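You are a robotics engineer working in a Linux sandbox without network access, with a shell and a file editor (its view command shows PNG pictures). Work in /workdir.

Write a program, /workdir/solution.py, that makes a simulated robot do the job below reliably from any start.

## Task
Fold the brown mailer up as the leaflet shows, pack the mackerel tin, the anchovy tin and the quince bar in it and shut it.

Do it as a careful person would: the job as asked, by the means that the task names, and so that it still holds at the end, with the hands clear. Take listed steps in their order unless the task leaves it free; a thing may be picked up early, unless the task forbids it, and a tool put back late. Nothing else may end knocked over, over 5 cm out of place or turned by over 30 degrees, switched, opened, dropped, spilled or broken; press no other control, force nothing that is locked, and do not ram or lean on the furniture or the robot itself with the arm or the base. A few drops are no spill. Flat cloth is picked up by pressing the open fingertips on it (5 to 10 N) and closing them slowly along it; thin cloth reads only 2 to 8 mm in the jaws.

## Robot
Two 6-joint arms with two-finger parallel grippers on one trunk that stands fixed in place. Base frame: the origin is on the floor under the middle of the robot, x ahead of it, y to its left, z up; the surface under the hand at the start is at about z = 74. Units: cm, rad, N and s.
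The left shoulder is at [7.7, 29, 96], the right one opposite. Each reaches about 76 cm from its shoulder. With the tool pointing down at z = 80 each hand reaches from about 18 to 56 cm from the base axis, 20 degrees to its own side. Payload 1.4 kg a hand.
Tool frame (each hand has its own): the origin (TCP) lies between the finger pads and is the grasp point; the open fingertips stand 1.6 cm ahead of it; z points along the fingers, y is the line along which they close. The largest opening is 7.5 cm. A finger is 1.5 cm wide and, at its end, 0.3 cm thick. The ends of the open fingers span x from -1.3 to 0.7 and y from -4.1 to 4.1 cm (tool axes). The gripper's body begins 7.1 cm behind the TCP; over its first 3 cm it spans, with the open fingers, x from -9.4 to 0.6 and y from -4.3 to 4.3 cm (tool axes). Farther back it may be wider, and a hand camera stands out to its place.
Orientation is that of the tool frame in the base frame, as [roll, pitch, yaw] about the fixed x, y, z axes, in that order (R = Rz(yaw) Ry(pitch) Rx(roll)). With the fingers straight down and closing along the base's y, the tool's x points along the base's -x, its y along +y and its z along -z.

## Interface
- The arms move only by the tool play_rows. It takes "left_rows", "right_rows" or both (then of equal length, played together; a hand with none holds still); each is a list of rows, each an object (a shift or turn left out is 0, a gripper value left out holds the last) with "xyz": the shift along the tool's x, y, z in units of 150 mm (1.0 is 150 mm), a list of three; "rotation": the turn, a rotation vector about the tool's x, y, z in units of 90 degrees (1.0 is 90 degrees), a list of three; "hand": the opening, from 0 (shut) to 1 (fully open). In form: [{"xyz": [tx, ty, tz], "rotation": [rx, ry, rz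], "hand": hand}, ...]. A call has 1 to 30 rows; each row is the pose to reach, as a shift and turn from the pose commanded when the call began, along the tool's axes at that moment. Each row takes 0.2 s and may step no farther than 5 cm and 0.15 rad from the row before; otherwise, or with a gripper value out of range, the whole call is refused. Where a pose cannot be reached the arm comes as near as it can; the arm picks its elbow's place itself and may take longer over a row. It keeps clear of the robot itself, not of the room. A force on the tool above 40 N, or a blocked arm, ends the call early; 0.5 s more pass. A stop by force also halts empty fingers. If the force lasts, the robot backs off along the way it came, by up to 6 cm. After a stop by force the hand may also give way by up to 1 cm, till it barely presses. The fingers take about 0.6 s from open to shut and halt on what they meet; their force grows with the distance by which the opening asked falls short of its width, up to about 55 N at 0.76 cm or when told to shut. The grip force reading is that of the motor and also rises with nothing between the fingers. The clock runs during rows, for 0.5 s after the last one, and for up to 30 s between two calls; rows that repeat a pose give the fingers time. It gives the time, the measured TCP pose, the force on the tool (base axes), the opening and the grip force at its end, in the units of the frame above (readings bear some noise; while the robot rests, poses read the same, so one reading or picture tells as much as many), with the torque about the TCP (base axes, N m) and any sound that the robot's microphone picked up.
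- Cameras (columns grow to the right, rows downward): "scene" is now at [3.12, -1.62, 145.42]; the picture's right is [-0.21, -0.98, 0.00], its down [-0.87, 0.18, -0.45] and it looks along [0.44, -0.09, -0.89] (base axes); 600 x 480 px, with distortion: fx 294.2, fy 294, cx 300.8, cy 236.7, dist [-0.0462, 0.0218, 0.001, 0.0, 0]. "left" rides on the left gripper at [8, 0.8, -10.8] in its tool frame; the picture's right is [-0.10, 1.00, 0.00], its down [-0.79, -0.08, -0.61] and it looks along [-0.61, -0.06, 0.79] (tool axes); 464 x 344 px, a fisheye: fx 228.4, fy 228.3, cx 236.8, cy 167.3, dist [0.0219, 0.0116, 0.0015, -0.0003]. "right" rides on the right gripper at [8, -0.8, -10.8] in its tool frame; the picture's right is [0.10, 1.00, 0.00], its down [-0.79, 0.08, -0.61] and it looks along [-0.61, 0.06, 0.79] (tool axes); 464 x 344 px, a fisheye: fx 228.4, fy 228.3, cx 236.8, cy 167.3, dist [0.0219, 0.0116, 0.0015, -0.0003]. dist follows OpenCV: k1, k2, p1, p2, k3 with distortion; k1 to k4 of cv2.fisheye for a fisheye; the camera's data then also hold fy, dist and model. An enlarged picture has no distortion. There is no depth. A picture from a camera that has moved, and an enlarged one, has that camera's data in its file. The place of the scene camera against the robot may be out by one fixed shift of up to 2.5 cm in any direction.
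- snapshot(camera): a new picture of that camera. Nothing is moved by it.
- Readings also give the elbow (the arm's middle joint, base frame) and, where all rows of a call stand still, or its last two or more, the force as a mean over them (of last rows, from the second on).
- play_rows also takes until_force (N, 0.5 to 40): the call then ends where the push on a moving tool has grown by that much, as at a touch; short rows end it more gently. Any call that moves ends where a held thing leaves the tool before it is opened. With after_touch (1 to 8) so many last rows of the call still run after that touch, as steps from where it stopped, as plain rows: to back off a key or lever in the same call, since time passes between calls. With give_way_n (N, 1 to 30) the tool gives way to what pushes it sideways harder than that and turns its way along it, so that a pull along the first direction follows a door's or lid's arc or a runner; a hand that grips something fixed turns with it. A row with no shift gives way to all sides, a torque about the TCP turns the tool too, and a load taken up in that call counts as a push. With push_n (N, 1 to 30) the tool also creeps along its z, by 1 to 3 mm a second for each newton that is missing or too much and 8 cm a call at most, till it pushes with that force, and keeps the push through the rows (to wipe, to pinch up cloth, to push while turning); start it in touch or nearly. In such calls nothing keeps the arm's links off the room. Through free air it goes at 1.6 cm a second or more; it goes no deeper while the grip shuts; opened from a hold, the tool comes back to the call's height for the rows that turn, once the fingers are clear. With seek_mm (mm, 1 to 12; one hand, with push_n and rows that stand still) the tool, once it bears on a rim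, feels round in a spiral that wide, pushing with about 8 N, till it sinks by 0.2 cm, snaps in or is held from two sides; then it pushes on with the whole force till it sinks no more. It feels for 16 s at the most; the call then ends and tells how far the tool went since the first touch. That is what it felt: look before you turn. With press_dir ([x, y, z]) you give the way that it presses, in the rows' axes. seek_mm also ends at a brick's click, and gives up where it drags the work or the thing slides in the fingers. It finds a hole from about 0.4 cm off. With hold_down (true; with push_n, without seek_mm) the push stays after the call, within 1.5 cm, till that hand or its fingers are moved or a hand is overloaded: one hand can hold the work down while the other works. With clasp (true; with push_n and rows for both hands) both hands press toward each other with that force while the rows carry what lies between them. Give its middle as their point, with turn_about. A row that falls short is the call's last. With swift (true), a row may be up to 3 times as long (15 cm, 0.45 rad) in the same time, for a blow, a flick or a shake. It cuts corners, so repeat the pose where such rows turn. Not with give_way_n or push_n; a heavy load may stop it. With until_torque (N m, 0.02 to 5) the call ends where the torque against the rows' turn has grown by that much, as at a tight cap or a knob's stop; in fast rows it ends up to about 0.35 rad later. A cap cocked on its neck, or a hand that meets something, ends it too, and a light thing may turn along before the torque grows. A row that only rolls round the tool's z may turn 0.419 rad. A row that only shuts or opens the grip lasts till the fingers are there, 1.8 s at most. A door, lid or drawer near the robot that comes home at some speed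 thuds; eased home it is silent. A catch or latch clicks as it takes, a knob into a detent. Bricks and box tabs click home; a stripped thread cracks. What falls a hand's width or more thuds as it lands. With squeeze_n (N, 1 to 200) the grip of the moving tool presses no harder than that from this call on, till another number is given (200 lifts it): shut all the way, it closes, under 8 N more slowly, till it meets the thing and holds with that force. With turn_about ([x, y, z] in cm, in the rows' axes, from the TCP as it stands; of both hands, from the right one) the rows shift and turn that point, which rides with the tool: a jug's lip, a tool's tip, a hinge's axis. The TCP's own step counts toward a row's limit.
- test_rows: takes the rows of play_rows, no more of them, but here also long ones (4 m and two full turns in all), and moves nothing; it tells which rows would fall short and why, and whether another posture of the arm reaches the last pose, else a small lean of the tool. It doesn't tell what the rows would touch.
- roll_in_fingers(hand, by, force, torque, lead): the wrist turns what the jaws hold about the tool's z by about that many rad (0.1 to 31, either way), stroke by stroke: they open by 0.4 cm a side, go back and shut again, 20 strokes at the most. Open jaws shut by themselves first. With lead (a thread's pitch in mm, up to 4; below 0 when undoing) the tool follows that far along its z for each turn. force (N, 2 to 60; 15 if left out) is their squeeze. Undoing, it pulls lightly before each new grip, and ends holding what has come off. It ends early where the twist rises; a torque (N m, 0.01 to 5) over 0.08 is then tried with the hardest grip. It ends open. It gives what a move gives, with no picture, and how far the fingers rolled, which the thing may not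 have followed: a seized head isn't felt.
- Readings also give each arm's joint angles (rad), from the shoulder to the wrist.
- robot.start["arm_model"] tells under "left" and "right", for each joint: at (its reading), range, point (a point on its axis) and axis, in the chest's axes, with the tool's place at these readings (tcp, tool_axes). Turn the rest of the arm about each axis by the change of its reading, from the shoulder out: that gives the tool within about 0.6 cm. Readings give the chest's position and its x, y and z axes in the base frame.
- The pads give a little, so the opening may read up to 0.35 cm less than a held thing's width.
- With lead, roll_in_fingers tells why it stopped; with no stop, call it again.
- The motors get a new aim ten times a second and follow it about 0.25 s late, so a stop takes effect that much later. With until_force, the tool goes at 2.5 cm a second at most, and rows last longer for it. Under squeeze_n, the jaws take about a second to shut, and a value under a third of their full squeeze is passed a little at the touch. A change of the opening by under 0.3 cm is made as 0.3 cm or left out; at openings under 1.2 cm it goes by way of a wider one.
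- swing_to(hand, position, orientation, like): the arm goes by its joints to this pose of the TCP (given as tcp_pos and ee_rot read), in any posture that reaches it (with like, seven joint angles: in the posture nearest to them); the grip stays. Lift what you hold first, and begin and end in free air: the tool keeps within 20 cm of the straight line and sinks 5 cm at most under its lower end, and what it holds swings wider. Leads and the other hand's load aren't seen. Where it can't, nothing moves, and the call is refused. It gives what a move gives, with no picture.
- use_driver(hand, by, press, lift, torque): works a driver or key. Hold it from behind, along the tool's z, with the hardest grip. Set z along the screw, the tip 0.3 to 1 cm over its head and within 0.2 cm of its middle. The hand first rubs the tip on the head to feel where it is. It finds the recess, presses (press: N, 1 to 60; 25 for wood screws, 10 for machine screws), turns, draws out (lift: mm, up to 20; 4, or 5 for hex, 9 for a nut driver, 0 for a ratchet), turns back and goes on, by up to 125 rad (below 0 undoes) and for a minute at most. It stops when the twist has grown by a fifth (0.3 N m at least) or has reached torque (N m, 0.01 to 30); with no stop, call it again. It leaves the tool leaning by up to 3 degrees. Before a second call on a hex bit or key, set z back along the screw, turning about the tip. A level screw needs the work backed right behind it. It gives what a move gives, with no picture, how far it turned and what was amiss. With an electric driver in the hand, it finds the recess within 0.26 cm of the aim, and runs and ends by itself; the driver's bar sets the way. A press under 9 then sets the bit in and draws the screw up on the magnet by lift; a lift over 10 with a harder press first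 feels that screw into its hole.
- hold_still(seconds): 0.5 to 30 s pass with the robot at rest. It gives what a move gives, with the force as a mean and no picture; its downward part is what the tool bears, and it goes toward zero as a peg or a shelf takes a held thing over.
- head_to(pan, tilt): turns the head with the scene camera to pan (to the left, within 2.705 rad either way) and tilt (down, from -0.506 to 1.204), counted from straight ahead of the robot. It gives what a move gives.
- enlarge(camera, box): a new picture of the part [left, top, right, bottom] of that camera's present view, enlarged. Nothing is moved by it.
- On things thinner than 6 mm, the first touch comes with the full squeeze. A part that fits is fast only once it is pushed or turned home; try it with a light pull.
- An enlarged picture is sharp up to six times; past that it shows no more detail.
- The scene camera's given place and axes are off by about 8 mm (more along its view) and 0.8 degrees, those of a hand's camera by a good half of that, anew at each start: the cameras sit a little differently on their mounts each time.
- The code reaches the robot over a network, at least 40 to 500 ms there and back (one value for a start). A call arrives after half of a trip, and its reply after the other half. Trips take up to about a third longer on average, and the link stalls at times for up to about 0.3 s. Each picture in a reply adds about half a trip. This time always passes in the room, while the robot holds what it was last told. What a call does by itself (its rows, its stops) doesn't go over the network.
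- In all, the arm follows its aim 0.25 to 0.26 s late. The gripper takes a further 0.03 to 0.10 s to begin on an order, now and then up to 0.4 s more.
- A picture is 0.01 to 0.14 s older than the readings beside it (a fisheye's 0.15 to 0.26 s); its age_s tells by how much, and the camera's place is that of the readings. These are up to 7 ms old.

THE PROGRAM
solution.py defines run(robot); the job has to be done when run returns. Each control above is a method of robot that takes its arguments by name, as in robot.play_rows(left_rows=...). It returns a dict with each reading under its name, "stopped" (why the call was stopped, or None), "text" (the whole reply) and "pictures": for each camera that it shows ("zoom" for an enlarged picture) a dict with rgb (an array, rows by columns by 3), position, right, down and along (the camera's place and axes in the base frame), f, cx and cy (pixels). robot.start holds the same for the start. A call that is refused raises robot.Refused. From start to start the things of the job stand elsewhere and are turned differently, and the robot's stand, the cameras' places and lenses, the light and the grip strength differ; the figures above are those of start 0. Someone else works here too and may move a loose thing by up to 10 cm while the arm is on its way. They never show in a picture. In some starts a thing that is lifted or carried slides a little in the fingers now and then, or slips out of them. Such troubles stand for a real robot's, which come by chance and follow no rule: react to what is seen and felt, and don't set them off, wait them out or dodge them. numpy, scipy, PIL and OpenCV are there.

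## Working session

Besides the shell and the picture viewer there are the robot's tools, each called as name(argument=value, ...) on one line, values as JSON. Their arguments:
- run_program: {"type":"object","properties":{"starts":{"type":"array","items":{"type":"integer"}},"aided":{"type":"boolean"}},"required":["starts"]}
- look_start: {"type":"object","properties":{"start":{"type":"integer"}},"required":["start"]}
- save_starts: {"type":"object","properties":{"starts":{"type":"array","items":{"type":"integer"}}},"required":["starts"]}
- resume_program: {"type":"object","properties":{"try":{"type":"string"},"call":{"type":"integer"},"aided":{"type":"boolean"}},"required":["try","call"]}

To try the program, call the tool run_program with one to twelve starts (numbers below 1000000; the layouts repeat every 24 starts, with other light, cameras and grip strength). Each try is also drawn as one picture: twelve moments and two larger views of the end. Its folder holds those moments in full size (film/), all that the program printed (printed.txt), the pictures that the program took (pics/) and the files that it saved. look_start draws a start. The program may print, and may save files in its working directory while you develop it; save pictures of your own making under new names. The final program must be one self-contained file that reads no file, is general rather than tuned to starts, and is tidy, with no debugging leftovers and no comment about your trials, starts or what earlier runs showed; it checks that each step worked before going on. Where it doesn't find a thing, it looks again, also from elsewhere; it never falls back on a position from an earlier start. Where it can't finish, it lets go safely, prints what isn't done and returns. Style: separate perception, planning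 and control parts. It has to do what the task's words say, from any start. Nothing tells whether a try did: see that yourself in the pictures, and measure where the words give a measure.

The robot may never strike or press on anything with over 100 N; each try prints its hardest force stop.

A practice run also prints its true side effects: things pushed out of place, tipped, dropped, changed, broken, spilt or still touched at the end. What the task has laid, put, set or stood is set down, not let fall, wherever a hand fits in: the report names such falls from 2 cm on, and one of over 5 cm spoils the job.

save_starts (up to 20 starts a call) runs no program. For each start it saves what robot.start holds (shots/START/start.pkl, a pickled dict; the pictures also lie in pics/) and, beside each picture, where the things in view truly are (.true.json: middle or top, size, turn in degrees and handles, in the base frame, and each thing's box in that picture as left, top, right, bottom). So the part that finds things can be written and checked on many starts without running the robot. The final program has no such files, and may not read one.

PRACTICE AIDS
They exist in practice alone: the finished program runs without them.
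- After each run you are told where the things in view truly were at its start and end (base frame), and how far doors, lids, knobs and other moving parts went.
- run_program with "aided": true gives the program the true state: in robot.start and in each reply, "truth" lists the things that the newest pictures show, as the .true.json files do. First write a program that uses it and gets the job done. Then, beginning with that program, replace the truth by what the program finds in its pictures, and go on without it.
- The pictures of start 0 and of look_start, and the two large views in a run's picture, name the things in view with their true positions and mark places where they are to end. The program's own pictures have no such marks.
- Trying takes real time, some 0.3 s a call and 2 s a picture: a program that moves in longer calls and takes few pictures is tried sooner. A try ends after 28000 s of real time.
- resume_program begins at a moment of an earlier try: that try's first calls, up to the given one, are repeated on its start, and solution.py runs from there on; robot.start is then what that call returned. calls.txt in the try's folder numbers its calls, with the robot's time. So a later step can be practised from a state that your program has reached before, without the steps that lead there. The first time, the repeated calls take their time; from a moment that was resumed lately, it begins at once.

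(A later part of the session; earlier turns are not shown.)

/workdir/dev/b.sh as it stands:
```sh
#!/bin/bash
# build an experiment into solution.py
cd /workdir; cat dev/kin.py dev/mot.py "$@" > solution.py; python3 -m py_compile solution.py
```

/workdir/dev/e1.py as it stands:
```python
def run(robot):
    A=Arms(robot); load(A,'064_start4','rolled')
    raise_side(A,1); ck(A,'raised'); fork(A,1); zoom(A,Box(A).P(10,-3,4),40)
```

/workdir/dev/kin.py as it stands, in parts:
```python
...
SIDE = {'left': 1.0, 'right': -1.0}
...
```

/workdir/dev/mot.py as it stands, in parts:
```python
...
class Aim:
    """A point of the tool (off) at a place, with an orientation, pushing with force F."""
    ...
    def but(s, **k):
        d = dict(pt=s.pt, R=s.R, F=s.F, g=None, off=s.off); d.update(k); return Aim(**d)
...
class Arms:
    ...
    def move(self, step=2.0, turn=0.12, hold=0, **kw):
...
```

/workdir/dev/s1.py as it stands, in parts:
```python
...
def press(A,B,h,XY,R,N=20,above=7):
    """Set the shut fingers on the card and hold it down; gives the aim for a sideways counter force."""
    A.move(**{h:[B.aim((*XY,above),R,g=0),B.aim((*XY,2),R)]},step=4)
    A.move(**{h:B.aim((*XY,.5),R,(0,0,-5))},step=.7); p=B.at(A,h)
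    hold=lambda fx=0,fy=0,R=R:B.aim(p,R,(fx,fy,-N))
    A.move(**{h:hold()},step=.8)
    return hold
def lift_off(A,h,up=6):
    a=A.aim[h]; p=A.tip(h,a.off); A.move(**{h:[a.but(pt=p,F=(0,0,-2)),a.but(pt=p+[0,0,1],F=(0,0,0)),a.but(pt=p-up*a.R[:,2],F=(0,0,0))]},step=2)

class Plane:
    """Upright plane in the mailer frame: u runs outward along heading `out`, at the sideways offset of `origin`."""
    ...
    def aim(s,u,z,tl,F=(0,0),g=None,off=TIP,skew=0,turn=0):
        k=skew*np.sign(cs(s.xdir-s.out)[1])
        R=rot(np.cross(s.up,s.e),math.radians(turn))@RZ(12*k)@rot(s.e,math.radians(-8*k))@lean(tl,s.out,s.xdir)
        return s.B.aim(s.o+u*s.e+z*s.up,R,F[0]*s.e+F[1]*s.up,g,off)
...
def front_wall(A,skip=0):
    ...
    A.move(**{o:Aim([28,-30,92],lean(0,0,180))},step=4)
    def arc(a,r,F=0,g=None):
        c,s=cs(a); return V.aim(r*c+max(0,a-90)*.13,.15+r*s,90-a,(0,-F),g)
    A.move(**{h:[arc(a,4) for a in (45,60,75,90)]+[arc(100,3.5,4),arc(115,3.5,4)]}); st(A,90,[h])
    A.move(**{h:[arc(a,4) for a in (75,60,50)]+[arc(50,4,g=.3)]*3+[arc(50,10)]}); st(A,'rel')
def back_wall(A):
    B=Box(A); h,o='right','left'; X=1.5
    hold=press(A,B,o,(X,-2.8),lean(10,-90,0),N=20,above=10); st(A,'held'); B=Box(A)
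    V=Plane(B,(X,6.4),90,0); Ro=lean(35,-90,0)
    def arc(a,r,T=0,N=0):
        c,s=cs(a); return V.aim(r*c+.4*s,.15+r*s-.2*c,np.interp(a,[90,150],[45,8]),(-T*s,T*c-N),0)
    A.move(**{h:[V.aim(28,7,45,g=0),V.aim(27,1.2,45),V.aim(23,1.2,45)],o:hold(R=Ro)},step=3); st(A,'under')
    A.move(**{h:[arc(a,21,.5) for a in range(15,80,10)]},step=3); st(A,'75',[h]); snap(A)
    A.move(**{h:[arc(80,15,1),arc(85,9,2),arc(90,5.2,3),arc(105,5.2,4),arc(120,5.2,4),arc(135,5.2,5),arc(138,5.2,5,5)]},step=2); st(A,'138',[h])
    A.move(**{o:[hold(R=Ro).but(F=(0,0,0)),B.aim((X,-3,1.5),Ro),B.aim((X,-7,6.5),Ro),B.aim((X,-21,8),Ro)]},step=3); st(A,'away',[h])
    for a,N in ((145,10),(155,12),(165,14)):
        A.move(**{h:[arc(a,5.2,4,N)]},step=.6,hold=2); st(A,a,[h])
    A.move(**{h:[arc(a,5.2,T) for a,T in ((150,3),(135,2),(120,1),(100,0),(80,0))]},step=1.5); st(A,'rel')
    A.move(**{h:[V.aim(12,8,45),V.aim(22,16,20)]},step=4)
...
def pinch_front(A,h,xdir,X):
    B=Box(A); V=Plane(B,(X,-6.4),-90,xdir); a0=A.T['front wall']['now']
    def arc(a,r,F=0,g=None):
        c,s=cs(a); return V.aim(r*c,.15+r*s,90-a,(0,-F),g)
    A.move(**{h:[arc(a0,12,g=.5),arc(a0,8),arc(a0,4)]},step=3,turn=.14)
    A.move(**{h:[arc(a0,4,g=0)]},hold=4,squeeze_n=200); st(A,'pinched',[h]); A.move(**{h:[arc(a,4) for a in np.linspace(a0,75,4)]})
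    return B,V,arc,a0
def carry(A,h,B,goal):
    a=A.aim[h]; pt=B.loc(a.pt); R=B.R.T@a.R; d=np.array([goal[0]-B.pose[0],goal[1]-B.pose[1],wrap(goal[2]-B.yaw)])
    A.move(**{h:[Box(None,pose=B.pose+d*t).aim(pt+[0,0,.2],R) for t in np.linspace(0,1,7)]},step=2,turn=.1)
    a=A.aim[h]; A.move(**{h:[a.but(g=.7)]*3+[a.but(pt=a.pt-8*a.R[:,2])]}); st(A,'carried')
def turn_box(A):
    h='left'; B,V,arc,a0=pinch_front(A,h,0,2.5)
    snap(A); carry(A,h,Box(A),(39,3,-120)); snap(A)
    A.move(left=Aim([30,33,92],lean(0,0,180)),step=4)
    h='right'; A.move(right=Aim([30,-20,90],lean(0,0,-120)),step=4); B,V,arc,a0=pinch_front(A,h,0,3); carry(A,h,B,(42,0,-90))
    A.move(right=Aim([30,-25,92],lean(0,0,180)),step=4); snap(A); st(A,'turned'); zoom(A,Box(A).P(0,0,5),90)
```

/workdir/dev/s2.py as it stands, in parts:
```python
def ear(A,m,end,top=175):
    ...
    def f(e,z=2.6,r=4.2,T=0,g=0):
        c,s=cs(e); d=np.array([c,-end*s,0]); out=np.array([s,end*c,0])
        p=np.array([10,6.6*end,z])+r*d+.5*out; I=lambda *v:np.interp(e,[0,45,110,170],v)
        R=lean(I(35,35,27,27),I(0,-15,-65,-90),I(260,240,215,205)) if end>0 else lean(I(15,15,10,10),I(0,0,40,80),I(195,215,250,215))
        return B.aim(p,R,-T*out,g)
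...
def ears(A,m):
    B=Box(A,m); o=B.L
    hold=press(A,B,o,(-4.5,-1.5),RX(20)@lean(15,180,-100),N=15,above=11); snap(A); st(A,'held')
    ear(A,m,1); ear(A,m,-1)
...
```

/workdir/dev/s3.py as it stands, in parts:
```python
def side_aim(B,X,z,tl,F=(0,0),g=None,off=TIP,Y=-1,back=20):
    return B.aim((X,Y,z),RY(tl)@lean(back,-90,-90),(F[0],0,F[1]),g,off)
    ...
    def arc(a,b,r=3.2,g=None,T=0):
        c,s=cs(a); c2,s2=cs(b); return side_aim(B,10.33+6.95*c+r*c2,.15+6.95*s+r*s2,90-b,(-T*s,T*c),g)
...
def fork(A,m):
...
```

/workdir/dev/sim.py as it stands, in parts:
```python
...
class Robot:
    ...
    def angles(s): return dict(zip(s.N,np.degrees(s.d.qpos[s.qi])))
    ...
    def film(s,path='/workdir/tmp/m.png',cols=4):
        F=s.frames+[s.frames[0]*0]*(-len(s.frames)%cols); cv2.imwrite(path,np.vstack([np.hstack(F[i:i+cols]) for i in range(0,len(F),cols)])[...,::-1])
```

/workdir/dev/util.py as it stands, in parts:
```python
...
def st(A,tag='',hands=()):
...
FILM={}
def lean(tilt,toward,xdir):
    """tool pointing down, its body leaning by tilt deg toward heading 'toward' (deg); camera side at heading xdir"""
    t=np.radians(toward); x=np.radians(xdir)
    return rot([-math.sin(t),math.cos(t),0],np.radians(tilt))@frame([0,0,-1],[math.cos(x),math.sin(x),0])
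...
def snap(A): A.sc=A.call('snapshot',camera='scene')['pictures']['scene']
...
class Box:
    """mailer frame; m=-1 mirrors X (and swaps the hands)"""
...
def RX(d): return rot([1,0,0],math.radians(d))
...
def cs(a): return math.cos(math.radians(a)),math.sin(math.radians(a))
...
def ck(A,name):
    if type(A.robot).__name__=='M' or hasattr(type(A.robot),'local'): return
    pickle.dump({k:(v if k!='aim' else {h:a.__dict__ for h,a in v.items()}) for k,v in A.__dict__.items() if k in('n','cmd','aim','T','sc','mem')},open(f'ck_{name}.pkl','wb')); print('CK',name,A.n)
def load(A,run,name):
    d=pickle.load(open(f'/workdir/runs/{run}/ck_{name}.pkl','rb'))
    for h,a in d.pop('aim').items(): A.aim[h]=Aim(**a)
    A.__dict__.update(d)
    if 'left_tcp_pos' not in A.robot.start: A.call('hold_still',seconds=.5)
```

resume_program(try="064_start4", call=24, aided=true)

```text
start 4: the program ran to its end; ended at 76 s after 14 calls; force stops 0; side effects: prize box is still touched; picture: runs/065_start4/film.png
truly, at the start (base frame, cm): brown mailer middle [41.0, 2.1, 74.1], turned -90.0 degrees; mackerel tin middle [31.1, 48.3, 75.0], turned -151.0 degrees; brown mailer inside top [41.4, 2.1, 74.3], turned -90.0 degrees; anchovy tin middle [63.3, 25.9, 74.9], turned 11.0 degrees; quince bar middle [45.6, -37.4, 74.9], turned 110.0 degrees; brown mailer right front ear middle [31.6, -10.7, 74.1], turned to -0.0 degrees (shut 90.0, open 0.0); brown mailer left front ear middle [31.7, 15.0, 74.1], turned to -0.0 degrees (shut 90.0, open 0.0); brown mailer front wall middle [31.5, 2.1, 74.1], turned to 0.0 degrees (shut 90.0, open 0.0); brown mailer left outer wall middle [41.1, 15.6, 74.1], turned to 0.0 degrees (shut 90.0, open 0.0); brown mailer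 left wall top middle [41.1, 19.1, 74.1], turned to 0.0 degrees (shut 90.0, open 0.0); brown mailer right outer wall middle [41.0, -11.4, 74.1], turned to 0.0 degrees (shut 90.0, open 0.0); brown mailer left inner wall middle [41.1, 22.5, 74.1], turned to 0.0 degrees (shut 90.0, open 0.0); brown mailer right wall top middle [41.0, -14.9, 74.1], turned to 0.0 degrees (shut 90.0, open 0.0); brown mailer right inner wall middle [41.0, -18.3, 74.1], turned to 0.0 degrees (shut 90.0, open 0.0); brown mailer left back ear middle [50.5, 14.9, 74.1], turned to 0.0 degrees (shut 90.0, open 0.0); brown mailer right back ear middle [50.4, -10.8, 74.1], turned to 0.0 degrees (shut 90.0, open 0.0)
truly, at the end (base frame, cm): brown mailer middle [41.1, 2.1, 74.1], turned -90.0 degrees; mackerel tin middle [31.1, 48.3, 75.0], turned -151.0 degrees; brown mailer inside top [41.5, 2.1, 74.3], turned -90.0 degrees; anchovy tin middle [63.3, 25.9, 74.9], turned 11.0 degrees; quince bar middle [45.6, -37.4, 74.9], turned 110.0 degrees; brown mailer right inner wall middle [41.0, -8.9, 81.1], turned to 92.0 degrees (shut 90.0, open 0.0); brown mailer right wall top middle [41.0, -11.8, 79.8], turned to 12.0 degrees (shut 90.0, open 0.0); brown mailer left outer wall middle [41.1, 15.6, 74.2], turned to 0.0 degrees (shut 90.0, open 0.0); brown mailer front wall middle [31.5, 2.2, 74.2], turned to 0.0 degrees (shut 90.0, open 0.0); brown mailer right outer wall middle [41.0, -9.9, 76.8], turned to 56.9 degrees (shut 90.0, open 0.0); brown mailer left front ear middle [31.6, 15.0, 74.2], turned to 0.0 degrees (shut 90.0, open 0.0); brown mailer left wall top middle [41.1, 19.1, 74.2], turned to -0.0 degrees (shut 90.0, open 0.0); brown mailer right front ear middle [31.6, -10.7, 74.2],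 turned to 0.0 degrees (shut 90.0, open 0.0); brown mailer back wall middle [50.6, 2.1, 74.1], turned to -0.0 degrees (shut 90.0, open 0.0); brown mailer left back ear middle [50.5, 15.0, 74.2], turned to 0.0 degrees (shut 90.0, open 0.0); brown mailer left inner wall middle [41.1, 22.6, 74.2], turned to -0.0 degrees (shut 90.0, open 0.0)
truly, parts that move: brown mailer right front ear turns from 90 (shut) to 0 (open) degrees: -0 at the start, -0 to -0 on the way, 0 at the end; brown mailer left front ear turns from 90 (shut) to 0 (open) degrees: -0 at the start, -0 to -0 on the way, 0 at the end; brown mailer front wall turns from 90 (shut) to 0 (open) degrees: 0 at the start, 0 to 0 on the way, 0 at the end; brown mailer left outer wall turns from 90 (shut) to 0 (open) degrees: 0 at the start, 0 to 0 on the way, 0 at the end; brown mailer left wall top turns from 90 (shut) to 0 (open) degrees: 0 at the start, 0 to 0 on the way, -0 at the end; brown mailer right outer wall turns from 90 (shut) to 0 (open) degrees: 0 at the start, 0 to 105.9 on the way, 56.9 at the end; brown mailer left inner wall turns from 90 (shut) to 0 (open) degrees: 0 at the start, 0 to 0 on the way, -0 at the end; brown mailer right wall top turns from 90 (shut) to 0 (open) degrees: 0 at the start, 0 to 25.8 on the way, 12 at the end
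25 astride box 41.1,2.1,74.1 -90 t0 rt=10 ri=85  |r 17.3,-0.8,3.9 F -0.2,1.0,-3.3 w4.52
26 pinch rt=8 ri=84  |r 17.1,-0.8,3.8 F 0.3,0.8,-2.5 w0.2
27 up ro=59 ri=47  |r 12.3,-1.0,9.3 F -2.0,0.4,2.3 w0.2
28 rel ro=26 ri=80 
CK raised 28
29 forked ro=31 rt=12 ri=107  |r 16.0,-0.5,1.2 F -1.6,0.2,-0.9
30 upright ro=91 rt=10 ri=86  |r 10.4,-1.1,5.1 F -1.6,-0.8,1.0
31 near ro=98  |r 9.8,-1.1,5.4 F -1.0,-0.1,-0.4 w6.0
32 120 ri=101  |r 9.8,-1.0,4.3 F -1.3,0.6,-3.4 w4.24
33 150 ro=106 rt=13 ri=122  |r 9.3,-0.9,4.0 F -0.3,0.9,-3.8 w2.8
34 170 ro=99 ri=147  |r 9.7,-0.8,3.8 F -1.0,0.7,-3.8 w1.52
35 shut ro=92 rt=26 ri=154  |r 9.9,-0.8,3.8 F -0.2,1.0,-3.7 w0.6
36 down  |r 10.0,-0.8,3.5 F -0.3,0.7,-12.3 w0.6
37 rel ro=57 rt=12 ri=92
```

```bash
cd /workdir
cat >> dev/s3.py <<'E'
def clamp_ears(A,m):
    B=Box(A,m); h=B.Rt
    f=lambda z,g=None,N=0:side_aim(B,10,z,0,(0,-N),g,Y=.2,back=20)
    A.move(**{h:[f(10,.75),f(8),f(2.2)]},step=3); st(A,'astride',[h])
    for z in (2.2,1.3):
        A.move(**{h:[f(z,.2),f(z,0)]},hold=3); st(A,'pinch',[h])
        A.move(**{h:[f(.3,N=14)]},step=.7); st(A,'down',[h])
        if z>2: A.move(**{h:[f(.3,.2,3)]},hold=1); st(A,'open',[h])
E
dev/b.sh dev/util.py dev/s1.py dev/s2.py dev/s3.py dev/e1.py
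cat > tmp/t1.py <<'E'
import sys,time; sys.path[:0]=['/workdir','/workdir/dev']
import sim,solution; from solution import *
top=float(sys.argv[1])
b={'front':(top,75),'back':(top,75)}; b.update({f'{s} {e} ear':(165,82) for s in SIDE for e in('front','back')})
b['right inner']=(155,85); b['right outer']=(55,23)
r=sim.Robot(int(sys.argv[2]),(40,0,-90),b,err=int(sys.argv[3]),items={'mackerel tin':(33,46,0),'anchovy tin':(45,48,0),'quince bar':(38,-42,0)}); A=Arms(r); t=time.time()
FILM.update(az=120,el=20,scale=9,size=(330,280),at=(40,5,80))
snap(A); clamp_ears(A,-1); r.film(cols=3); FILM.clear(); snap(A); fork(A,1)
E
python3 tmp/t1.py 145 23 0
```

```text
2 astride box 40.0,0.0,74.2 -90 t0 F=75 B=75 lfe=82 lbe=82 rfe=82 rbe=82 ro=23 ri=84  |l -9.9,0.3,2.5 F 0.0,0.7,-1.6 w5.59  
3 pinch lbe=90  |l -10.1,0.3,2.5 F 0.1,0.6,-1.5 w0.25  
4 down B=77  |l -10.0,0.1,2.3 F 1.6,4.2,-26.7 w0.25  l.mid1>l.front ear:13
5 open box 39.3,-0.3,74.2 -87 t0 F=77  |l -10.3,1.2,0.5 F 0.4,0.9,-4.9 w1.47  
6 pinch lbe=87  |l -10.3,1.2,0.9 F -0.4,-0.5,2.3 w0.25  l.mid1>l.back ear:19 l.mid-1>l.back ear:18
7 down  |l -10.2,1.2,0.6 F -0.0,0.7,-15.7 w0.26  l.mid1>l.back ear:27 l.mid-1>l.back ear:13
9 forked B=78  |r 16.0,-0.5,1.1 F -1.0,0.3,-0.3  l.mid1>l.back ear:20 l.mid-1>l.back ear:8
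10 upright rfe=90 rbe=90 ro=90 ri=82  |r 10.6,-0.7,5.3 F -3.4,0.0,-0.8  l.mid1>l.back ear:21 l.mid-1>l.back ear:17
11 near  |r 10.6,-0.7,5.3 F -3.0,-0.5,-1.6 w5.98  l.mid1>l.back ear:18 l.mid-1>l.back ear:15
12 120 rt=3 ri=111  |r 10.5,-0.7,4.3 F -2.8,1.0,-5.6 w4.21  l.mid1>l.back ear:19 l.mid-1>l.back ear:11
13 150 rt=13 ri=119  |r 10.3,-0.6,4.3 F -2.5,2.3,-8.9 w3.09  l.mid1>l.back ear:19 l.mid-1>l.back ear:9
14 170 F=78 rt=23 ri=117  |r 9.9,-0.6,4.4 F -1.5,2.4,-8.8 w2.71  l.mid1>l.back ear:22 l.mid-1>l.back ear:7
15 shut rt=28  |r 9.2,-0.6,4.5 F 0.8,2.6,-8.2 w2.56  l.mid1>l.back ear:21 l.mid-1>l.back ear:9
16 down F=80 rt=31  |r 9.3,-0.6,4.5 F 0.0,2.7,-18.2 w2.29  l.mid1>l.back ear:20 l.mid-1>l.back ear:9 l.mid1>l.front ear:17
17 rel lfe=80 rbe=88 ro=45 rt=13 ri=84   l.mid1>l.front ear:20 l.mid1>l.back ear:19 l.mid-1>l.back ear:19
```

```bash
cd /workdir; cat > tmp/t1.py <<'E'
import sys,time,io,contextlib; sys.path[:0]=['/workdir','/workdir/dev']
import sim,solution; from solution import *
for top in (152,155,158,161,164):
    b={'front':(top,.58*(top-11)),'back':(top,.58*(top-11))}; b.update({f'{s} {e} ear':(165,86) for s in SIDE for e in('front','back')})
    b['right inner']=(155,85); b['right outer']=(55,23)
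    r=sim.Robot(23,(40,0,-90),b,err=0); A=Arms(r); out=[]
    def st2(A,tag,h=()):
        a=r.angles()
        if tag in ('near','shut','down'): out.append(f"{tag} F{a['front']:.0f} B{a['back']:.0f} t{a['right top']:.0f} i{a['right inner']:.0f} w{A.r['right_grip_width']}")
    solution.st=st2
    snap(A); press(A,Box(A),'left',(-4.5,-1.5),RX(20)@lean(15,180,-100),N=22,above=11); fork(A,1); print(top,out)
E
python3 tmp/t1.py; cat runs/060_start23/printed.txt; cat runs/057_start23/printed.txt | tail -20
```

```text
152 ['near F82 B77 t0 i80 w5.98', 'shut F82 B81 t36 i121 w1.89', 'down F83 B83 t54 i123 w0.92']
155 ['near F84 B79 t0 i80 w5.98', 'shut F84 B82 t49 i125 w1.05', 'down F84 B84 t58 i122 w0.83']
158 ['near F85 B81 t0 i80 w5.98', 'shut F86 B84 t57 i123 w0.82', 'down F86 B84 t57 i122 w0.83']
161 ['near F87 B83 t0 i80 w5.98', 'shut F87 B86 t56 i123 w0.82', 'down F87 B86 t57 i122 w0.83']
164 ['near F89 B86 t0 i80 w5.98', 'shut F90 B87 t55 i124 w0.84', 'down F90 B87 t57 i123 w0.82']
41 start box 40.7,12.9,75.6 177 t13 F=78 B=14 
44 held 
46 135 box 40.7,13.0,75.4 177 t11 F=129 B=11 lfe=-2 rfe=-2 ro=2  |l 2.8,-4.8,4.0 F 0.5,5.6,-3.9
47 140 box 40.7,13.1,74.1 177 t0 F=135 B=-0  |l 2.8,-4.6,2.1 F 0.7,5.2,-5.9
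48 144 F=138 lfe=-5 rfe=-5 ro=0  |l 2.8,-4.6,1.9 F 0.8,4.7,-14.9
49 148 F=142 lfe=-11 rfe=-11  |l 2.8,-4.5,1.8 F 0.9,4.2,-21.7
50 155 F=145 lfe=-18 rfe=-18  |l 2.9,-4.4,1.6 F 1.0,3.9,-26.3
51 165 F=147 lfe=-24 rfe=-24  |l 2.9,-4.4,1.5 F 0.8,3.7,-30.5
54 rel box 40.7,13.0,74.8 177 t6 F=87 B=6 lfe=-10 rfe=-10 
103 on box 40.3,0.1,74.1 -91 t0 F=64 B=57 Ld=-7 lfe=83 lbe=78 rfe=76 rbe=72 ri=38  |l -10.9,2.6,6.2 F 0.2,0.4,-1.6 w7.2
104 down B=82  |l -10.8,0.7,5.1 F 0.3,-0.4,-4.5 w2.91
105 up B=71 
107 on  |l -11.1,-3.0,6.2 F 0.8,0.1,-1.9 w6.32
108 down F=92 lfe=90  |l -10.9,-1.0,5.4 F 0.2,0.5,-3.3 w2.89
109 up F=78 lfe=83 
114 held rbe=70 
CK held 114
115 under rt=2  |r 20.0,-0.3,0.3 F -0.2,0.8,0.7
116 half ro=12 rt=10 ri=70  |r 17.0,0.1,6.6 F -1.5,-0.2,0.4
117 up ro=0 rt=0  |r 7.7,0.1,9.7 F -0.7,-0.2,-1.5
CK side 118
119 90 ri=38  |r 6.0,-1.2,6.1 F -0.2,0.1,-1.5 w6.5
120 120  |r 6.9,-1.2,4.1 F -0.4,0.7,-3.2 w5.59
121 150  |r 8.5,-1.3,2.4 F -0.0,0.8,-2.7 w3.51
122 180 rfe=87  |r 9.4,-0.6,1.9 F -0.3,0.2,-0.9 w0.99
123 180 rfe=89  |r 9.6,-0.7,1.9 F -0.3,0.2,-0.9 w0.57
124 rel rfe=76 
CK roll 124
```

```bash
cd /workdir; python3 - <<'E'
s=open('/workdir/dev/s1.py').read()
i=s.index("    def arc(a,r,F=0,g=None):\n        c,s=cs(a); return V.aim(r*c+max"); j=s.index("def back_wall")
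s=s[:i]+'''    def arc(a,r=3.5,N=0,g=None,shift=0):
        c,s=cs(a); r+=2; return V.aim(r*c+shift,.15+r*s,90-a,(0,-N),g,(0,0,-.4))
    A.move(**{h:[arc(a) for a in (45,60,75,90)]+[arc(100,N=3,shift=1)]}); st(A,100,[h])
    A.move(**{h:[arc(80),arc(58),arc(58,g=.25),arc(58,g=.25),arc(58,3),arc(58,3,g=0)]},hold=3); st(A,'regrip',[h])
    A.move(**{h:[arc(a,3,N=2,shift=max(0,a-80)*.12) for a in (75,90,105,120,138)]}); st(A,138,[h])
    for a,N in ((145,12),(152,20),(158,26),(162,30)):
        A.move(**{h:arc(a,3,N=N,shift=7)},step=.7,hold=1); st(A,a,[h])
    A.move(**{h:[arc(140,3,2,shift=7)]+[arc(a,3,shift=(a-80)*.12) for a in (120,100,82)]+[arc(82,3,g=.3)]*3+[arc(82,10)]}); st(A,'rel')
'''+s[j:]
s=s.replace("carry(A,h,B,(42,0,-90))","carry(A,h,B,(39,0,-90))").replace("; A.move(**{h:[arc(a,4) for a in np.linspace(a0,75,4)]})","; A.move(**{h:[arc(a,4) for a in np.linspace(a0,85,3)]})")
open('/workdir/dev/s1.py','w').write(s)
E
dev/b.sh dev/util.py dev/s1.py dev/s2.py dev/s3.py dev/e1.py
cat > tmp/t1.py <<'E'
import sys,time; sys.path[:0]=['/workdir','/workdir/dev']
import sim,solution; from solution import *
r=sim.Robot(int(sys.argv[1]),(39,12,180),err=int(sys.argv[2]),items={'mackerel tin':(33,46,0),'anchovy tin':(45,48,0),'quince bar':(38,-42,0)}); A=Arms(r); t=time.time()
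FILM.update(az=180,el=25,scale=5,size=(330,280),at=(40,10,84))
try: snap(A); front_wall(A); back_wall(A); turn_box(A)
except Exception as e: print(repr(e))
r.film(cols=6)
E
python3 tmp/t1.py 23 0
```

```text
8 lift u0 0.1 z0.1,0.1 end r19.1 a51/54 box 39.0,9.8,79.1 180 t49 F=5 B=49  |l 2.5,-8.1,14.9 F 0.4,7.0,-3.6  
9 rel box 39.0,11.7,76.1 -180 t17 F=0 B=17   
10 under  |l 2.3,-10.0,2.9 F -0.2,0.3,0.3  
11 free  |l 2.3,-10.0,2.9 F -0.2,0.3,0.3  
12 pinched box 39.1,12.2,75.4 -180 t11 F=31 B=19  |l 2.6,-8.3,4.2 F 0.4,-2.2,-2.2 w0.26  l.mid1>front:26 l.mid-1>front:27
14 100 box 39.1,12.0,74.5 -180 t3 F=94  |l 2.6,-5.8,5.5 F -0.2,-2.1,-2.1 w0.26  l.mid1>front:26 l.mid-1>front:28
15 regrip box 39.3,12.5,74.6 180 t4 F=54  |l 2.3,-8.7,4.9 F 0.2,1.8,-2.5 w0.26  l.mid1>front:25 l.mid-1>front:31
16 138 box 39.0,17.7,74.1 -179 t0 F=135  |l 2.3,-3.3,3.3 F -0.4,-1.7,-0.8 w0.26  l.mid1>front:25 l.mid-1>front:27
17 145 F=142 lfe=-8 rfe=-8 lo=5 ro=5  |l 2.3,-2.9,2.9 F -0.6,-1.5,-11.1 w0.26  l.mid1>front:32 l.mid-1>front:27
18 152 F=149 B=12 lfe=-31 rfe=-33  |l 2.3,-2.6,2.4 F -0.7,-1.6,-19.3 w0.26  l.mid1>front:30 l.mid-1>front:27 l.knob>lid:1
RuntimeError('force 45')
```

```bash
cd /workdir; sed -i 's/((145,12),(152,20),(158,26),(162,30))/((145,12),(150,18),(154,23))/' dev/s1.py
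cat > dev/e1.py <<'E'
def run(robot):
    A=Arms(robot); load(A,'046_start23','lift')
    front_wall(A,1); ck(A,'front'); snap(A); back_wall(A); ck(A,'back'); snap(A); turn_box(A); ck(A,'turned')
    ears(A,-1); lift_off(A,'right',12); ck(A,'ears1'); A.move(right=Aim([35,-22,90],lean(0,0,180)),step=4); snap(A)
    ears(A,1); ck(A,'ears2')
E
dev/b.sh dev/util.py dev/s1.py dev/s2.py dev/s3.py dev/e1.py
sed -i 's/turn_box(A)/turn_box(A); ears(A,-1); lift_off(A,"right",12); A.move(right=Aim([35,-22,90],lean(0,0,180)),step=4); ears(A,1)/' tmp/t1.py;  python3 tmp/t1.py 23 0 | tail -n +8
```

```text
16 138 box 39.0,17.7,74.1 -179 t0 F=135  |l 2.3,-3.3,3.3 F -0.4,-1.7,-0.8 w0.26  l.mid1>front:25 l.mid-1>front:27
17 145 F=142 lfe=-8 rfe=-8 lo=5 ro=5  |l 2.3,-2.9,2.9 F -0.6,-1.5,-11.1 w0.26  l.mid1>front:32 l.mid-1>front:27
18 150 F=147 lfe=-20 rfe=-22 lo=8 ro=7  |l 2.3,-2.7,2.5 F -0.6,-1.6,-17.4 w0.26  l.mid1>front:30 l.mid-1>front:27
19 154 F=152 B=6 Ld=-2 lfe=-42 rfe=-43 lo=3 ro=1  |l 2.3,-2.5,2.2 F -0.7,-1.6,-22.3 w0.26  l.mid1>front:34 l.mid-1>front:24 l.knob>lid:1
20 rel box 39.0,12.7,75.9 -180 t15 F=77 B=18 lfe=-18 rfe=-19 lo=0   l.mid1>front:29 l.mid-1>front:27
23 held box 39.6,8.6,74.2 179 t0 F=90   l.mid-1>front:1
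24 under box 39.6,8.2,76.2 179 t18   
25 75  |r 2.0,11.8,20.2 F -0.4,-0.2,-0.2  
27 138 box 39.6,8.3,76.0 179 t16  |r 2.1,2.7,1.4 F 0.2,0.0,-1.0  
28 away box 39.7,7.8,76.2 179 t18 F=88  |r 2.1,2.4,1.6 F 0.2,-1.0,-1.6  l.mid-1>front:4
29 145 box 39.7,8.2,74.1 179 t0  |r 2.2,3.0,0.3 F 0.3,-0.2,-4.6  
30 155  |r 2.2,3.0,0.3 F 0.3,-1.2,-10.0  
31 165  |r 2.2,3.0,0.3 F 0.4,-1.5,-15.3  
32 rel box 39.7,7.8,76.2 179 t19 Ld=-0   
35 pinched box 39.7,8.0,75.5 179 t12 F=75  |l 2.3,-6.3,4.6 F 0.2,0.2,-2.4 w0.26  l.mid-1>front:18 l.mid1>front:18
39 carried box 39.0,2.7,76.1 -121 t17   l.mid1>front:18 l.mid-1>front:19
44 pinched box 39.8,2.2,76.2 -120 t18 F=80  |r 2.5,-8.7,4.5 F -0.0,1.0,-1.9  
47 carried box 43.0,0.5,76.1 -110 t18 F=82   
49 turned   
54 held box 42.6,0.6,74.1 -110 t0   
  !reach left [49.  21.3 89.1] [ 0.05  1.11  0.56  1.59  1.14 -0.1 ]
  !reach left [51.4 19.8 88.5] None
  !reach left [53.8 18.4 87.9] None
  !reach left [56.2 16.9 87.3] None
  !reach left [57.2 14.9 85.5] None
  !reach left [58.2 13.  83.6] None
  !reach left [57.7 11.7 81.7] None
  !reach left [57.2 10.4 79.8] None
  !reach left [56.8  9.2 77.9] None
  # 55 left hand out of reach row 7 [49.  21.3 89.1] [ 0.05  1.11  0.56  1.59  1.14 -0.1 ]
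RuntimeError('None')
```

```bash
cd /workdir; python3 - <<'E'
s=open('/workdir/dev/s1.py').read()
s=s.replace("for a in (120,100,82)]+[arc(82,3,g=.3)]*3+[arc(82,10)]}); st(A,'rel')","for a in (120,100)]+[arc(85,3,2)]}); st(A,'back')")
i=s.index("    hold=press(A,B,o,(X,-2.8)"); j=s.index("    A.move(**{h:[arc(80,15,1)")
s=s[:i]+'''    V=Plane(B,(X,6.4),90,0); Ro=lean(35,-90,0)
    def arc(a,r,T=0,N=0):
        c,s=cs(a); return V.aim(r*c+.4*s,.15+r*s-.2*c,np.interp(a,[90,150],[45,8]),(-T*s,T*c-N),0)
    A.move(**{h:[V.aim(28,7,45,g=0),V.aim(27,1,45),V.aim(23,1,45),arc(14,21)]},step=3); st(A,'under')
    a=A.aim[o].but(F=(0,0,0)); A.move(**{o:[a]+[a.but(g=.3)]*3+[a.but(pt=a.pt+[0,0,5.5])]}); st(A,'rel')
    hold=press(A,B,o,(X,-2.5),lean(5,-90,0),N=20,above=8.5); st(A,'held')
    A.move(**{o:hold(R=Ro)},step=3); st(A,'leant'); B=Box(A); V=Plane(B,(X,6.4),90,0)
    A.move(**{h:[arc(a,21,.5) for a in range(25,80,10)]},step=3); st(A,'75',[h]); snap(A)
'''+s[j:]
s=s.replace("B.aim((X,-3,1.5),Ro),B.aim((X,-7,6.5),Ro),B.aim((X,-21,8),Ro)","B.aim((X,-3,1.5),Ro),B.aim((X,-6.5,7.5),Ro),B.aim((X,-21,8),Ro)")
open('/workdir/dev/s1.py','w').write(s)
E
dev/b.sh dev/util.py dev/s1.py dev/s2.py dev/s3.py dev/e1.py; python3 tmp/t1.py 23 0 | tail -n +12
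```

```text
20 back box 39.1,12.5,74.3 -179 t1 F=87 B=18 lfe=-18 rfe=-19 lo=1   l.mid1>front:33 l.mid-1>front:27
21 under B=21 Ld=0   l.mid1>front:28 l.mid-1>front:27 r.mid1>flap:0
22 rel   l.mid1>front:18 l.mid-1>front:18 r.mid1>flap:0
25 held   r.mid1>flap:1
26 leant box 39.2,13.3,74.1 -180 t0 F=62 B=19 lfe=-8 rfe=-8   r.mid1>flap:1 l.mid1>front:8 l.root1>front:21
27 75 B=68 Ld=7 Tk=2  |r 1.7,12.6,20.2 F 0.2,-1.4,-0.1  l.mid1>front:3 l.root1>front:21 r.mid1>flap:1
29 138 B=136 Ld=-8 Tk=-2 lbe=-2 rbe=-2  |r 1.0,2.1,4.6 F 0.4,-2.8,-10.7  l.mid1>front:3 l.root1>front:21 l.link>flap:1
30 away box 39.2,13.7,74.2 180 t0 F=74 B=138 Ld=0 Tk=-1 lfe=-14 lbe=-4 rfe=-14 rbe=-4  |r 1.0,2.0,4.3 F 0.4,-1.8,-9.0  l.mid1>front:2 l.root1>front:16 l.link>flap:2 l.body>lid:3 l.body>flap:3
31 145 B=143 lbe=-9 rbe=-10 lo=6 ro=6  |r 1.0,1.7,4.0 F 0.3,-1.3,-14.6  
32 155 B=149 lbe=-26 rbe=-28 lo=8 ro=7  |r 1.0,1.3,3.4 F 0.2,-1.3,-17.8  
33 165 F=73 B=164 Ld=-12 lbe=-68 rbe=-68 lo=0 ro=0  |r 1.0,0.6,1.9 F 0.2,0.3,-17.8  
34 rel F=74 B=97 Ld=-1 lbe=-34 rbe=-33   
37 pinched  |l 2.2,-7.6,4.4 F 0.2,0.7,-3.0 w0.25  
41 carried box 38.7,3.1,74.1 -120 t0 F=81 B=87 lfe=-16 lbe=-30 rfe=-17 rbe=-30   
46 pinched  |r 2.8,-7.1,4.5 F -0.0,0.3,-1.9 w0.25  
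49 carried box 38.9,-0.2,74.1 -90 t0 F=84   
51 turned   
56 held   
57 behind   
58 ear B=81 lbe=166  |l -6.7,5.6,2.7 F 1.2,2.2,-2.1  l.mid1>l.back ear:1
59 rel lbe=90   
60 behind   
61 ear box 40.2,-2.2,74.1 -103 t0 F=67 B=90 lfe=178 rfe=-11  |l -6.1,-7.2,3.5 F 2.1,-2.7,-4.1  l.knob>l.wing:43
62 rel F=74 B=83 lfe=96 rfe=-14   l.knob>l.wing:1
68 held   
69 behind B=85   
70 ear B=76 rbe=164  |r 6.6,5.7,2.7 F -0.8,1.7,-1.1  r.mid-1>r.back ear:1
71 rel B=83 rbe=90   
72 behind F=76   
73 ear box 42.2,-0.3,74.1 -90 t0 F=48 B=88 rfe=178  |r 6.4,-8.1,2.8 F -1.6,-2.2,-2.7  r.knob>r.wing:20
74 rel F=74 B=85 rfe=96   
```

```bash
cd /workdir; sed -i 's/lean(I(15,15,10,10),I(0,0,40,80),I(195,215,250,215))/lean(I(15,18,20,14),I(0,-20,-45,0),I(195,210,215,190))/' dev/s2.py
dev/b.sh dev/util.py dev/s1.py dev/s2.py dev/s3.py dev/e1.py; python3 tmp/t1.py 23 0 | tail -n 14
```

```text
56 held   
57 behind   
58 ear B=81 lbe=166  |l -6.7,5.6,2.7 F 1.2,2.2,-2.1  l.mid1>l.back ear:1
59 rel lbe=90   
60 behind   
61 ear F=77 lfe=171  |l -6.7,-5.9,2.4 F 2.2,-1.8,-1.5  
62 rel lfe=92   
68 held B=84   
69 behind   
70 ear B=76 rbe=163  |r 6.7,5.7,2.7 F -1.0,1.9,-1.6  
71 rel B=84 rbe=89   
72 behind rfe=-14   
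73 ear rfe=171  |r 6.7,-5.9,2.4 F -1.5,-1.7,-1.0  
74 rel rfe=93   
```

resume_program(try="046_start23", call=30, aided=true)

```text
start 23: the program crashed; ended at 115 s after 24 calls; force stops 0; side effects: prize box back is still touched; picture: runs/066_start23/film.png
truly, at the start (base frame, cm): brown mailer middle [43.9, 2.1, 74.1], turned 170.0 degrees; mackerel tin middle [63.2, 33.2, 75.0], turned 96.0 degrees; brown mailer inside top [43.8, 1.7, 74.3], turned 170.0 degrees; anchovy tin middle [47.4, 36.6, 74.9], turned -20.0 degrees; quince bar middle [51.7, -30.6, 74.9], turned 93.0 degrees; brown mailer right back ear middle [29.5, -4.8, 74.1], turned to 0.0 degrees (shut 90.0, open 0.0); brown mailer right lid wing middle [29.1, -14.6, 74.1], turned to 0.0 degrees (shut 90.0, open 0.0); brown mailer right front ear middle [32.9, 13.7, 74.1], turned to -0.0 degrees (shut 90.0, open 0.0); brown mailer back wall middle [42.2, -7.3, 74.1], turned to -0.0 degrees (shut 90.0, open 0.0); brown mailer lid middle [40.5, -16.5, 74.1], turned to 0.0 degrees (shut 90.0, open 0.0); brown mailer right outer wall middle [30.6, 4.5, 74.1], turned to -0.0 degrees (shut 90.0, open 0.0); brown mailer right wall top middle [27.2, 5.2, 74.1], turned to 0.0 degrees (shut 90.0, open 0.0); brown mailer right inner wall middle [23.8, 5.8, 74.1], turned to 0.0 degrees (shut 90.0, open 0.0); brown mailer front wall middle [45.6, 11.5, 74.1], turned to 0.0 degrees (shut 90.0, open 0.0); brown mailer tuck flap middle [38.8, -25.4, 74.1], turned to -0.0 degrees (shut 90.0, open 0.0); brown mailer left lid wing middle [51.8, -18.7, 74.1], turned to 0.0 degrees (shut 90.0, open 0.0)
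truly, at the end (base frame, cm): brown mailer middle [41.1, 13.5, 74.1], turned 177.0 degrees; mackerel tin middle [63.2, 33.2, 75.0], turned 96.0 degrees; brown mailer inside top [41.1, 13.1, 74.3], turned 177.0 degrees; anchovy tin middle [47.4, 36.6, 74.9], turned -20.0 degrees; quince bar middle [51.7, -30.6, 74.9], turned 93.0 degrees; brown mailer back wall middle [40.9, 9.6, 76.1], turned to 143.1 degrees (shut 90.0, open 0.0); brown mailer lid middle [41.3, 17.1, 81.7], turned to -0.5 degrees (shut 90.0, open 0.0); brown mailer front wall middle [41.5, 21.0, 77.1], turned to 68.4 degrees (shut 90.0, open 0.0); brown mailer tuck flap middle [41.7, 24.2, 87.2], turned to -1.1 degrees (shut 90.0, open 0.0); brown mailer right lid wing middle [29.8, 17.9, 81.8], turned to 0.1 degrees (shut 90.0, open 0.0); brown mailer right back ear middle [28.1, 9.8, 76.5], turned to -13.8 degrees (shut 90.0, open 0.0); brown mailer right outer wall middle [27.6, 14.3, 74.2], turned to 0.0 degrees (shut 90.0, open 0.0); brown mailer left lid wing middle [52.8, 16.5, 81.8], turned to 0.0 degrees (shut 90.0, open 0.0); brown mailer left back ear middle [53.6, 8.4, 76.5], turned to -13.8 degrees (shut 90.0, open 0.0); brown mailer right front ear middle [28.7, 22.2, 76.8], turned to -9.4 degrees (shut 90.0, open 0.0); brown mailer left outer wall middle [54.6, 12.7, 74.2], turned to 0.0 degrees (shut 90.0, open 0.0)
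truly, parts that move: brown mailer right back ear turns from 90 (shut) to 0 (open) degrees: 0 at the start, -13.8 to 0.7 on the way, -13.8 at the end; brown mailer right lid wing turns from 90 (shut) to 0 (open) degrees: 0 at the start, 0 to 0.1 on the way, 0.1 at the end; brown mailer right front ear turns from 90 (shut) to 0 (open) degrees: -0 at the start, -31.5 to -0 on the way, -9.4 at the end; brown mailer back wall turns from 90 (shut) to 0 (open) degrees: -0 at the start, -0 to 143.1 on the way, 143.1 at the end; brown mailer lid turns from 90 (shut) to 0 (open) degrees: 0 at the start, -5.6 to 10.3 on the way, -0.5 at the end; brown mailer right outer wall turns from 90 (shut) to 0 (open) degrees: -0 at the start, -0 to 1.3 on the way, 0 at the end; brown mailer right wall top turns from 90 (shut) to 0 (open) degrees: 0 at the start, 0 to 0 on the way, -0 at the end; brown mailer right inner wall turns from 90 (shut) to 0 (open) degrees: 0 at the start, 0 to 0 on the way, -0 at the end
31 under box 40.0,13.0,75.7 178 t14 B=14  |l 2.6,-10.2,2.6 F 0.0,1.2,-0.3
32 free  |l 2.6,-10.2,2.6 F -0.0,1.2,-0.3
33 pinched box 39.6,12.3,75.3 178 t10 F=22  |l 2.4,-9.4,4.1 F -0.1,-1.9,-1.8 w0.73
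35 100 box 39.6,11.7,74.1 175 t0 F=86  |l 2.7,-6.9,5.6 F -0.1,-2.5,-2.7 w0.68
36 regrip box 39.6,13.1,74.5 174 t3 F=56  |l 2.7,-8.8,4.8 F -0.1,0.4,-1.0 w0.21
37 138 box 40.8,19.0,74.1 -180 t0 F=134  |l 2.5,-3.3,3.9 F 0.3,-1.5,-2.5 w0.21
38 145 F=141 lfe=-9 rfe=-9  |l 2.4,-2.8,3.3 F 0.0,-1.9,-12.4 w0.21
39 150 F=146 lfe=-20 rfe=-20  |l 2.4,-2.5,2.9 F -0.1,-2.0,-18.6 w0.21
40 154 F=150 lfe=-32 rfe=-32  |l 2.3,-2.3,2.6 F -0.2,-2.3,-23.6 w0.23
41 back box 41.1,13.3,74.2 177 t0 F=86 lfe=-14 rfe=-14 
CK front 41
43 under B=20 
44 rel 
47 held 
48 leant F=63 lfe=-9 rfe=-9 
49 75 B=66 Ld=10 Tk=2  |r 1.5,12.5,20.4 F 0.3,-1.6,-0.7
51 138 B=135 Ld=-6 Tk=-1 lbe=-2 rbe=-2  |r 1.3,1.8,4.5 F 0.1,-2.4,-9.4
52 away F=68 B=138 Ld=-0 lbe=-4 rbe=-4  |r 1.3,1.7,4.4 F 0.0,-1.9,-8.7
53 145 B=142 lbe=-12 rbe=-12  |r 1.3,1.4,3.9 F -0.1,-1.3,-14.1
  !reach right [38.4  9.4 72.1] [0.8  1.54 0.3  1.29 1.53 0.85]
  !reach right [39.5 11.4 78.1] None
  !reach right [39.5 11.4 78.1] None
  !reach right [39.5 11.4 78.1] None
Traceback (most recent call last):
  File "solution.py", line 484, in run
    front_wall(A,1); ck(A,'front'); snap(A); back_wall(A); ck(A,'back'); snap(A); turn_box(A); ck(A,'turned')
                                             ~~~~~~~~~^^^
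  File "solution.py", line 356, in back_wall
    A.move(**{h:[arc(a,5.2,4,N)]},step=.6,hold=2); st(A,a,[h])
    ~~~~~~^^^^^^^^^^^^^^^^^^^^^^^^^^^^^^^^^^^^^^^
  File "solution.py", line 182, in move
    r = self.call('play_rows', **args, **kw)
  File "solution.py", line 138, in call
    r = self.keep(getattr(self.robot, name)(**k))
                  ~~~~~~~~~~~~~~~~~~~~~~~~~^^^^^
Refused: row 9 steps farther than a row can; nothing moved
```

```bash
cd /workdir
python3 - <<'E'
s=open('/workdir/dev/s1.py').read()
s=s.replace("def carry(A,h,B,goal):","def carry(A,h,B,goal,keep=False):").replace("    a=A.aim[h]; A.move(**{h:[a.but(g=.7)]*3","    if keep: return A.move(**{h:A.aim[h].but(F=(0,0,-3))})\n    a=A.aim[h]; A.move(**{h:[a.but(g=.7)]*3")
open('/workdir/dev/s1.py','w').write(s)
E
cat > dev/e1.py <<'E'
def run(robot):
    A=Arms(robot); load(A,'066_start23','front')
    carry(A,'left',Box(A),(38,7,180),True); snap(A); back_wall(A); ck(A,'back'); snap(A); turn_box(A); ck(A,'turned')
    ears(A,-1); lift_off(A,'right',12); ck(A,'ears1'); A.move(right=Aim([35,-22,90],lean(0,0,180)),step=4); snap(A)
    ears(A,1); ck(A,'ears2')
E
dev/b.sh dev/util.py dev/s1.py dev/s2.py dev/s3.py dev/e1.py
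```

```text
(no output)
```

resume_program(try="066_start23", call=41, aided=true)

```text
start 23: the program ran to its end; ended at 224 s after 59 calls; force stops 0; side effects: prize box is still touched; picture: runs/067_start23/film.png
truly, at the start (base frame, cm): brown mailer middle [43.9, 2.1, 74.1], turned 170.0 degrees; mackerel tin middle [63.2, 33.2, 75.0], turned 96.0 degrees; brown mailer inside top [43.8, 1.7, 74.3], turned 170.0 degrees; anchovy tin middle [47.4, 36.6, 74.9], turned -20.0 degrees; quince bar middle [51.7, -30.6, 74.9], turned 93.0 degrees; brown mailer right back ear middle [29.5, -4.8, 74.1], turned to 0.0 degrees (shut 90.0, open 0.0); brown mailer right lid wing middle [29.1, -14.6, 74.1], turned to 0.0 degrees (shut 90.0, open 0.0); brown mailer right front ear middle [32.9, 13.7, 74.1], turned to -0.0 degrees (shut 90.0, open 0.0); brown mailer back wall middle [42.2, -7.3, 74.1], turned to -0.0 degrees (shut 90.0, open 0.0); brown mailer lid middle [40.5, -16.5, 74.1], turned to 0.0 degrees (shut 90.0, open 0.0); brown mailer right outer wall middle [30.6, 4.5, 74.1], turned to -0.0 degrees (shut 90.0, open 0.0); brown mailer right wall top middle [27.2, 5.2, 74.1], turned to 0.0 degrees (shut 90.0, open 0.0); brown mailer right inner wall middle [23.8, 5.8, 74.1], turned to 0.0 degrees (shut 90.0, open 0.0); brown mailer front wall middle [45.6, 11.5, 74.1], turned to 0.0 degrees (shut 90.0, open 0.0); brown mailer tuck flap middle [38.8, -25.4, 74.1], turned to -0.0 degrees (shut 90.0, open 0.0); brown mailer left lid wing middle [51.8, -18.7, 74.1], turned to 0.0 degrees (shut 90.0, open 0.0)
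truly, at the end (base frame, cm): brown mailer middle [39.0, 0.2, 74.1], turned -91.0 degrees; mackerel tin middle [63.2, 33.2, 75.0], turned 96.0 degrees; brown mailer inside top [39.4, 0.2, 74.3], turned -91.0 degrees; anchovy tin middle [47.4, 36.6, 74.9], turned -20.0 degrees; quince bar middle [51.7, -30.6, 74.9], turned 93.0 degrees; brown mailer left front ear middle [34.7, 10.2, 77.9], turned to 90.0 degrees (shut 90.0, open 0.0); brown mailer front wall middle [31.7, 0.3, 77.1], turned to 73.3 degrees (shut 90.0, open 0.0); brown mailer right front ear middle [34.3, -9.8, 77.9], turned to 88.0 degrees (shut 90.0, open 0.0); brown mailer left outer wall middle [39.2, 13.7, 74.1], turned to 0.0 degrees (shut 90.0, open 0.0); brown mailer right outer wall middle [38.7, -13.3, 74.2], turned to 0.0 degrees (shut 90.0, open 0.0); brown mailer right back ear middle [43.8, -10.2, 78.1], turned to 85.0 degrees (shut 90.0, open 0.0); brown mailer right wall top middle [38.7, -16.8, 74.2], turned to -0.1 degrees (shut 90.0, open 0.0); brown mailer left back ear middle [44.2, 10.3, 78.1], turned to 85.4 degrees (shut 90.0, open 0.0); brown mailer right inner wall middle [38.6, -20.2, 74.2], turned to -0.0 degrees (shut 90.0, open 0.0); brown mailer left wall top middle [39.3, 17.2, 74.2], turned to 0.1 degrees (shut 90.0, open 0.0); brown mailer back wall middle [46.7, 0.0, 77.0], turned to 65.9 degrees (shut 90.0, open 0.0)
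truly, parts that move: brown mailer right back ear turns from 90 (shut) to 0 (open) degrees: 0 at the start, -30.3 to 164.3 on the way, 85 at the end; brown mailer right lid wing turns from 90 (shut) to 0 (open) degrees: 0 at the start, 0 to 0.4 on the way, 0.4 at the end; brown mailer right front ear turns from 90 (shut) to 0 (open) degrees: -0 at the start, -31.5 to 170 on the way, 88 at the end; brown mailer back wall turns from 90 (shut) to 0 (open) degrees: -0 at the start, -0 to 149.6 on the way, 65.9 at the end; brown mailer lid turns from 90 (shut) to 0 (open) degrees: 0 at the start, -13 to 10.3 on the way, -0.1 at the end; brown mailer right outer wall turns from 90 (shut) to 0 (open) degrees: -0 at the start, -0.1 to 1.3 on the way, 0 at the end; brown mailer right wall top turns from 90 (shut) to 0 (open) degrees: 0 at the start, -0.1 to 0 on the way, -0.1 at the end; brown mailer right inner wall turns from 90 (shut) to 0 (open) degrees: 0 at the start, 0 to 0 on the way, -0 at the end
45 under box 37.2,8.0,75.3 179 t7 F=80 B=21 lfe=-14 lbe=2 rfe=-14 lo=2 
46 rel box 37.0,8.2,74.3 180 t1 F=83 B=17 
49 held 
50 leant F=70 
51 75 B=65 Ld=10 Tk=2  |r 1.7,12.6,19.8 F -0.2,-1.7,0.0
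53 138 B=134 Ld=-13 Tk=-3 lbe=0  |r 1.3,2.0,4.6 F 0.1,-2.5,-10.4
54 away box 37.0,8.4,74.1 -180 t0 B=137 Ld=-0 Tk=-1 lbe=-3 rfe=-11 rbe=-3 lo=-0  |r 1.3,1.8,4.3 F 0.0,-1.5,-8.8
55 145 B=142 lbe=-11 rbe=-11  |r 1.3,1.5,3.9 F -0.2,-1.3,-14.3
56 155 B=146 lbe=-21 rbe=-21  |r 1.4,1.5,3.4 F -0.1,-1.5,-18.3
57 165 B=150 lbe=-30 rbe=-30  |r 1.4,1.3,3.0 F -0.3,-2.1,-22.5
58 rel box 37.0,8.4,74.1 180 t0 B=86 lbe=-14 rbe=-14 
CK back 59
62 pinched box 36.6,8.0,74.3 177 t1 F=67 lfe=-10  |l 2.3,-8.1,4.3 F 0.3,0.8,-2.8 w0.26
66 carried box 39.5,2.2,74.1 -121 t0 F=80 B=82 lo=2 
71 pinched lo=0  |r 2.9,-7.1,4.6 F 0.2,0.3,-2.4 w0.26
74 carried box 39.0,0.2,74.1 -91 t0 F=85 
76 turned 
CK turned 77
81 held 
82 behind 
83 ear B=71 lbe=165  |l -5.8,6.4,3.3 F 0.3,1.1,-1.9
84 rel lbe=85 
85 behind 
86 ear F=71 lfe=172  |l -6.4,-6.1,2.5 F 1.6,-1.2,-2.0
87 rel lfe=90 
CK ears1 88
94 held 
95 behind 
96 ear B=67 rbe=164  |r 5.9,6.3,3.3 F -0.4,1.4,-2.1
97 rel rbe=85 
98 behind 
99 ear F=73 rfe=170  |r 6.2,-6.2,2.5 F -0.6,-1.3,-0.2
100 rel rfe=88 
CK ears2 100
```

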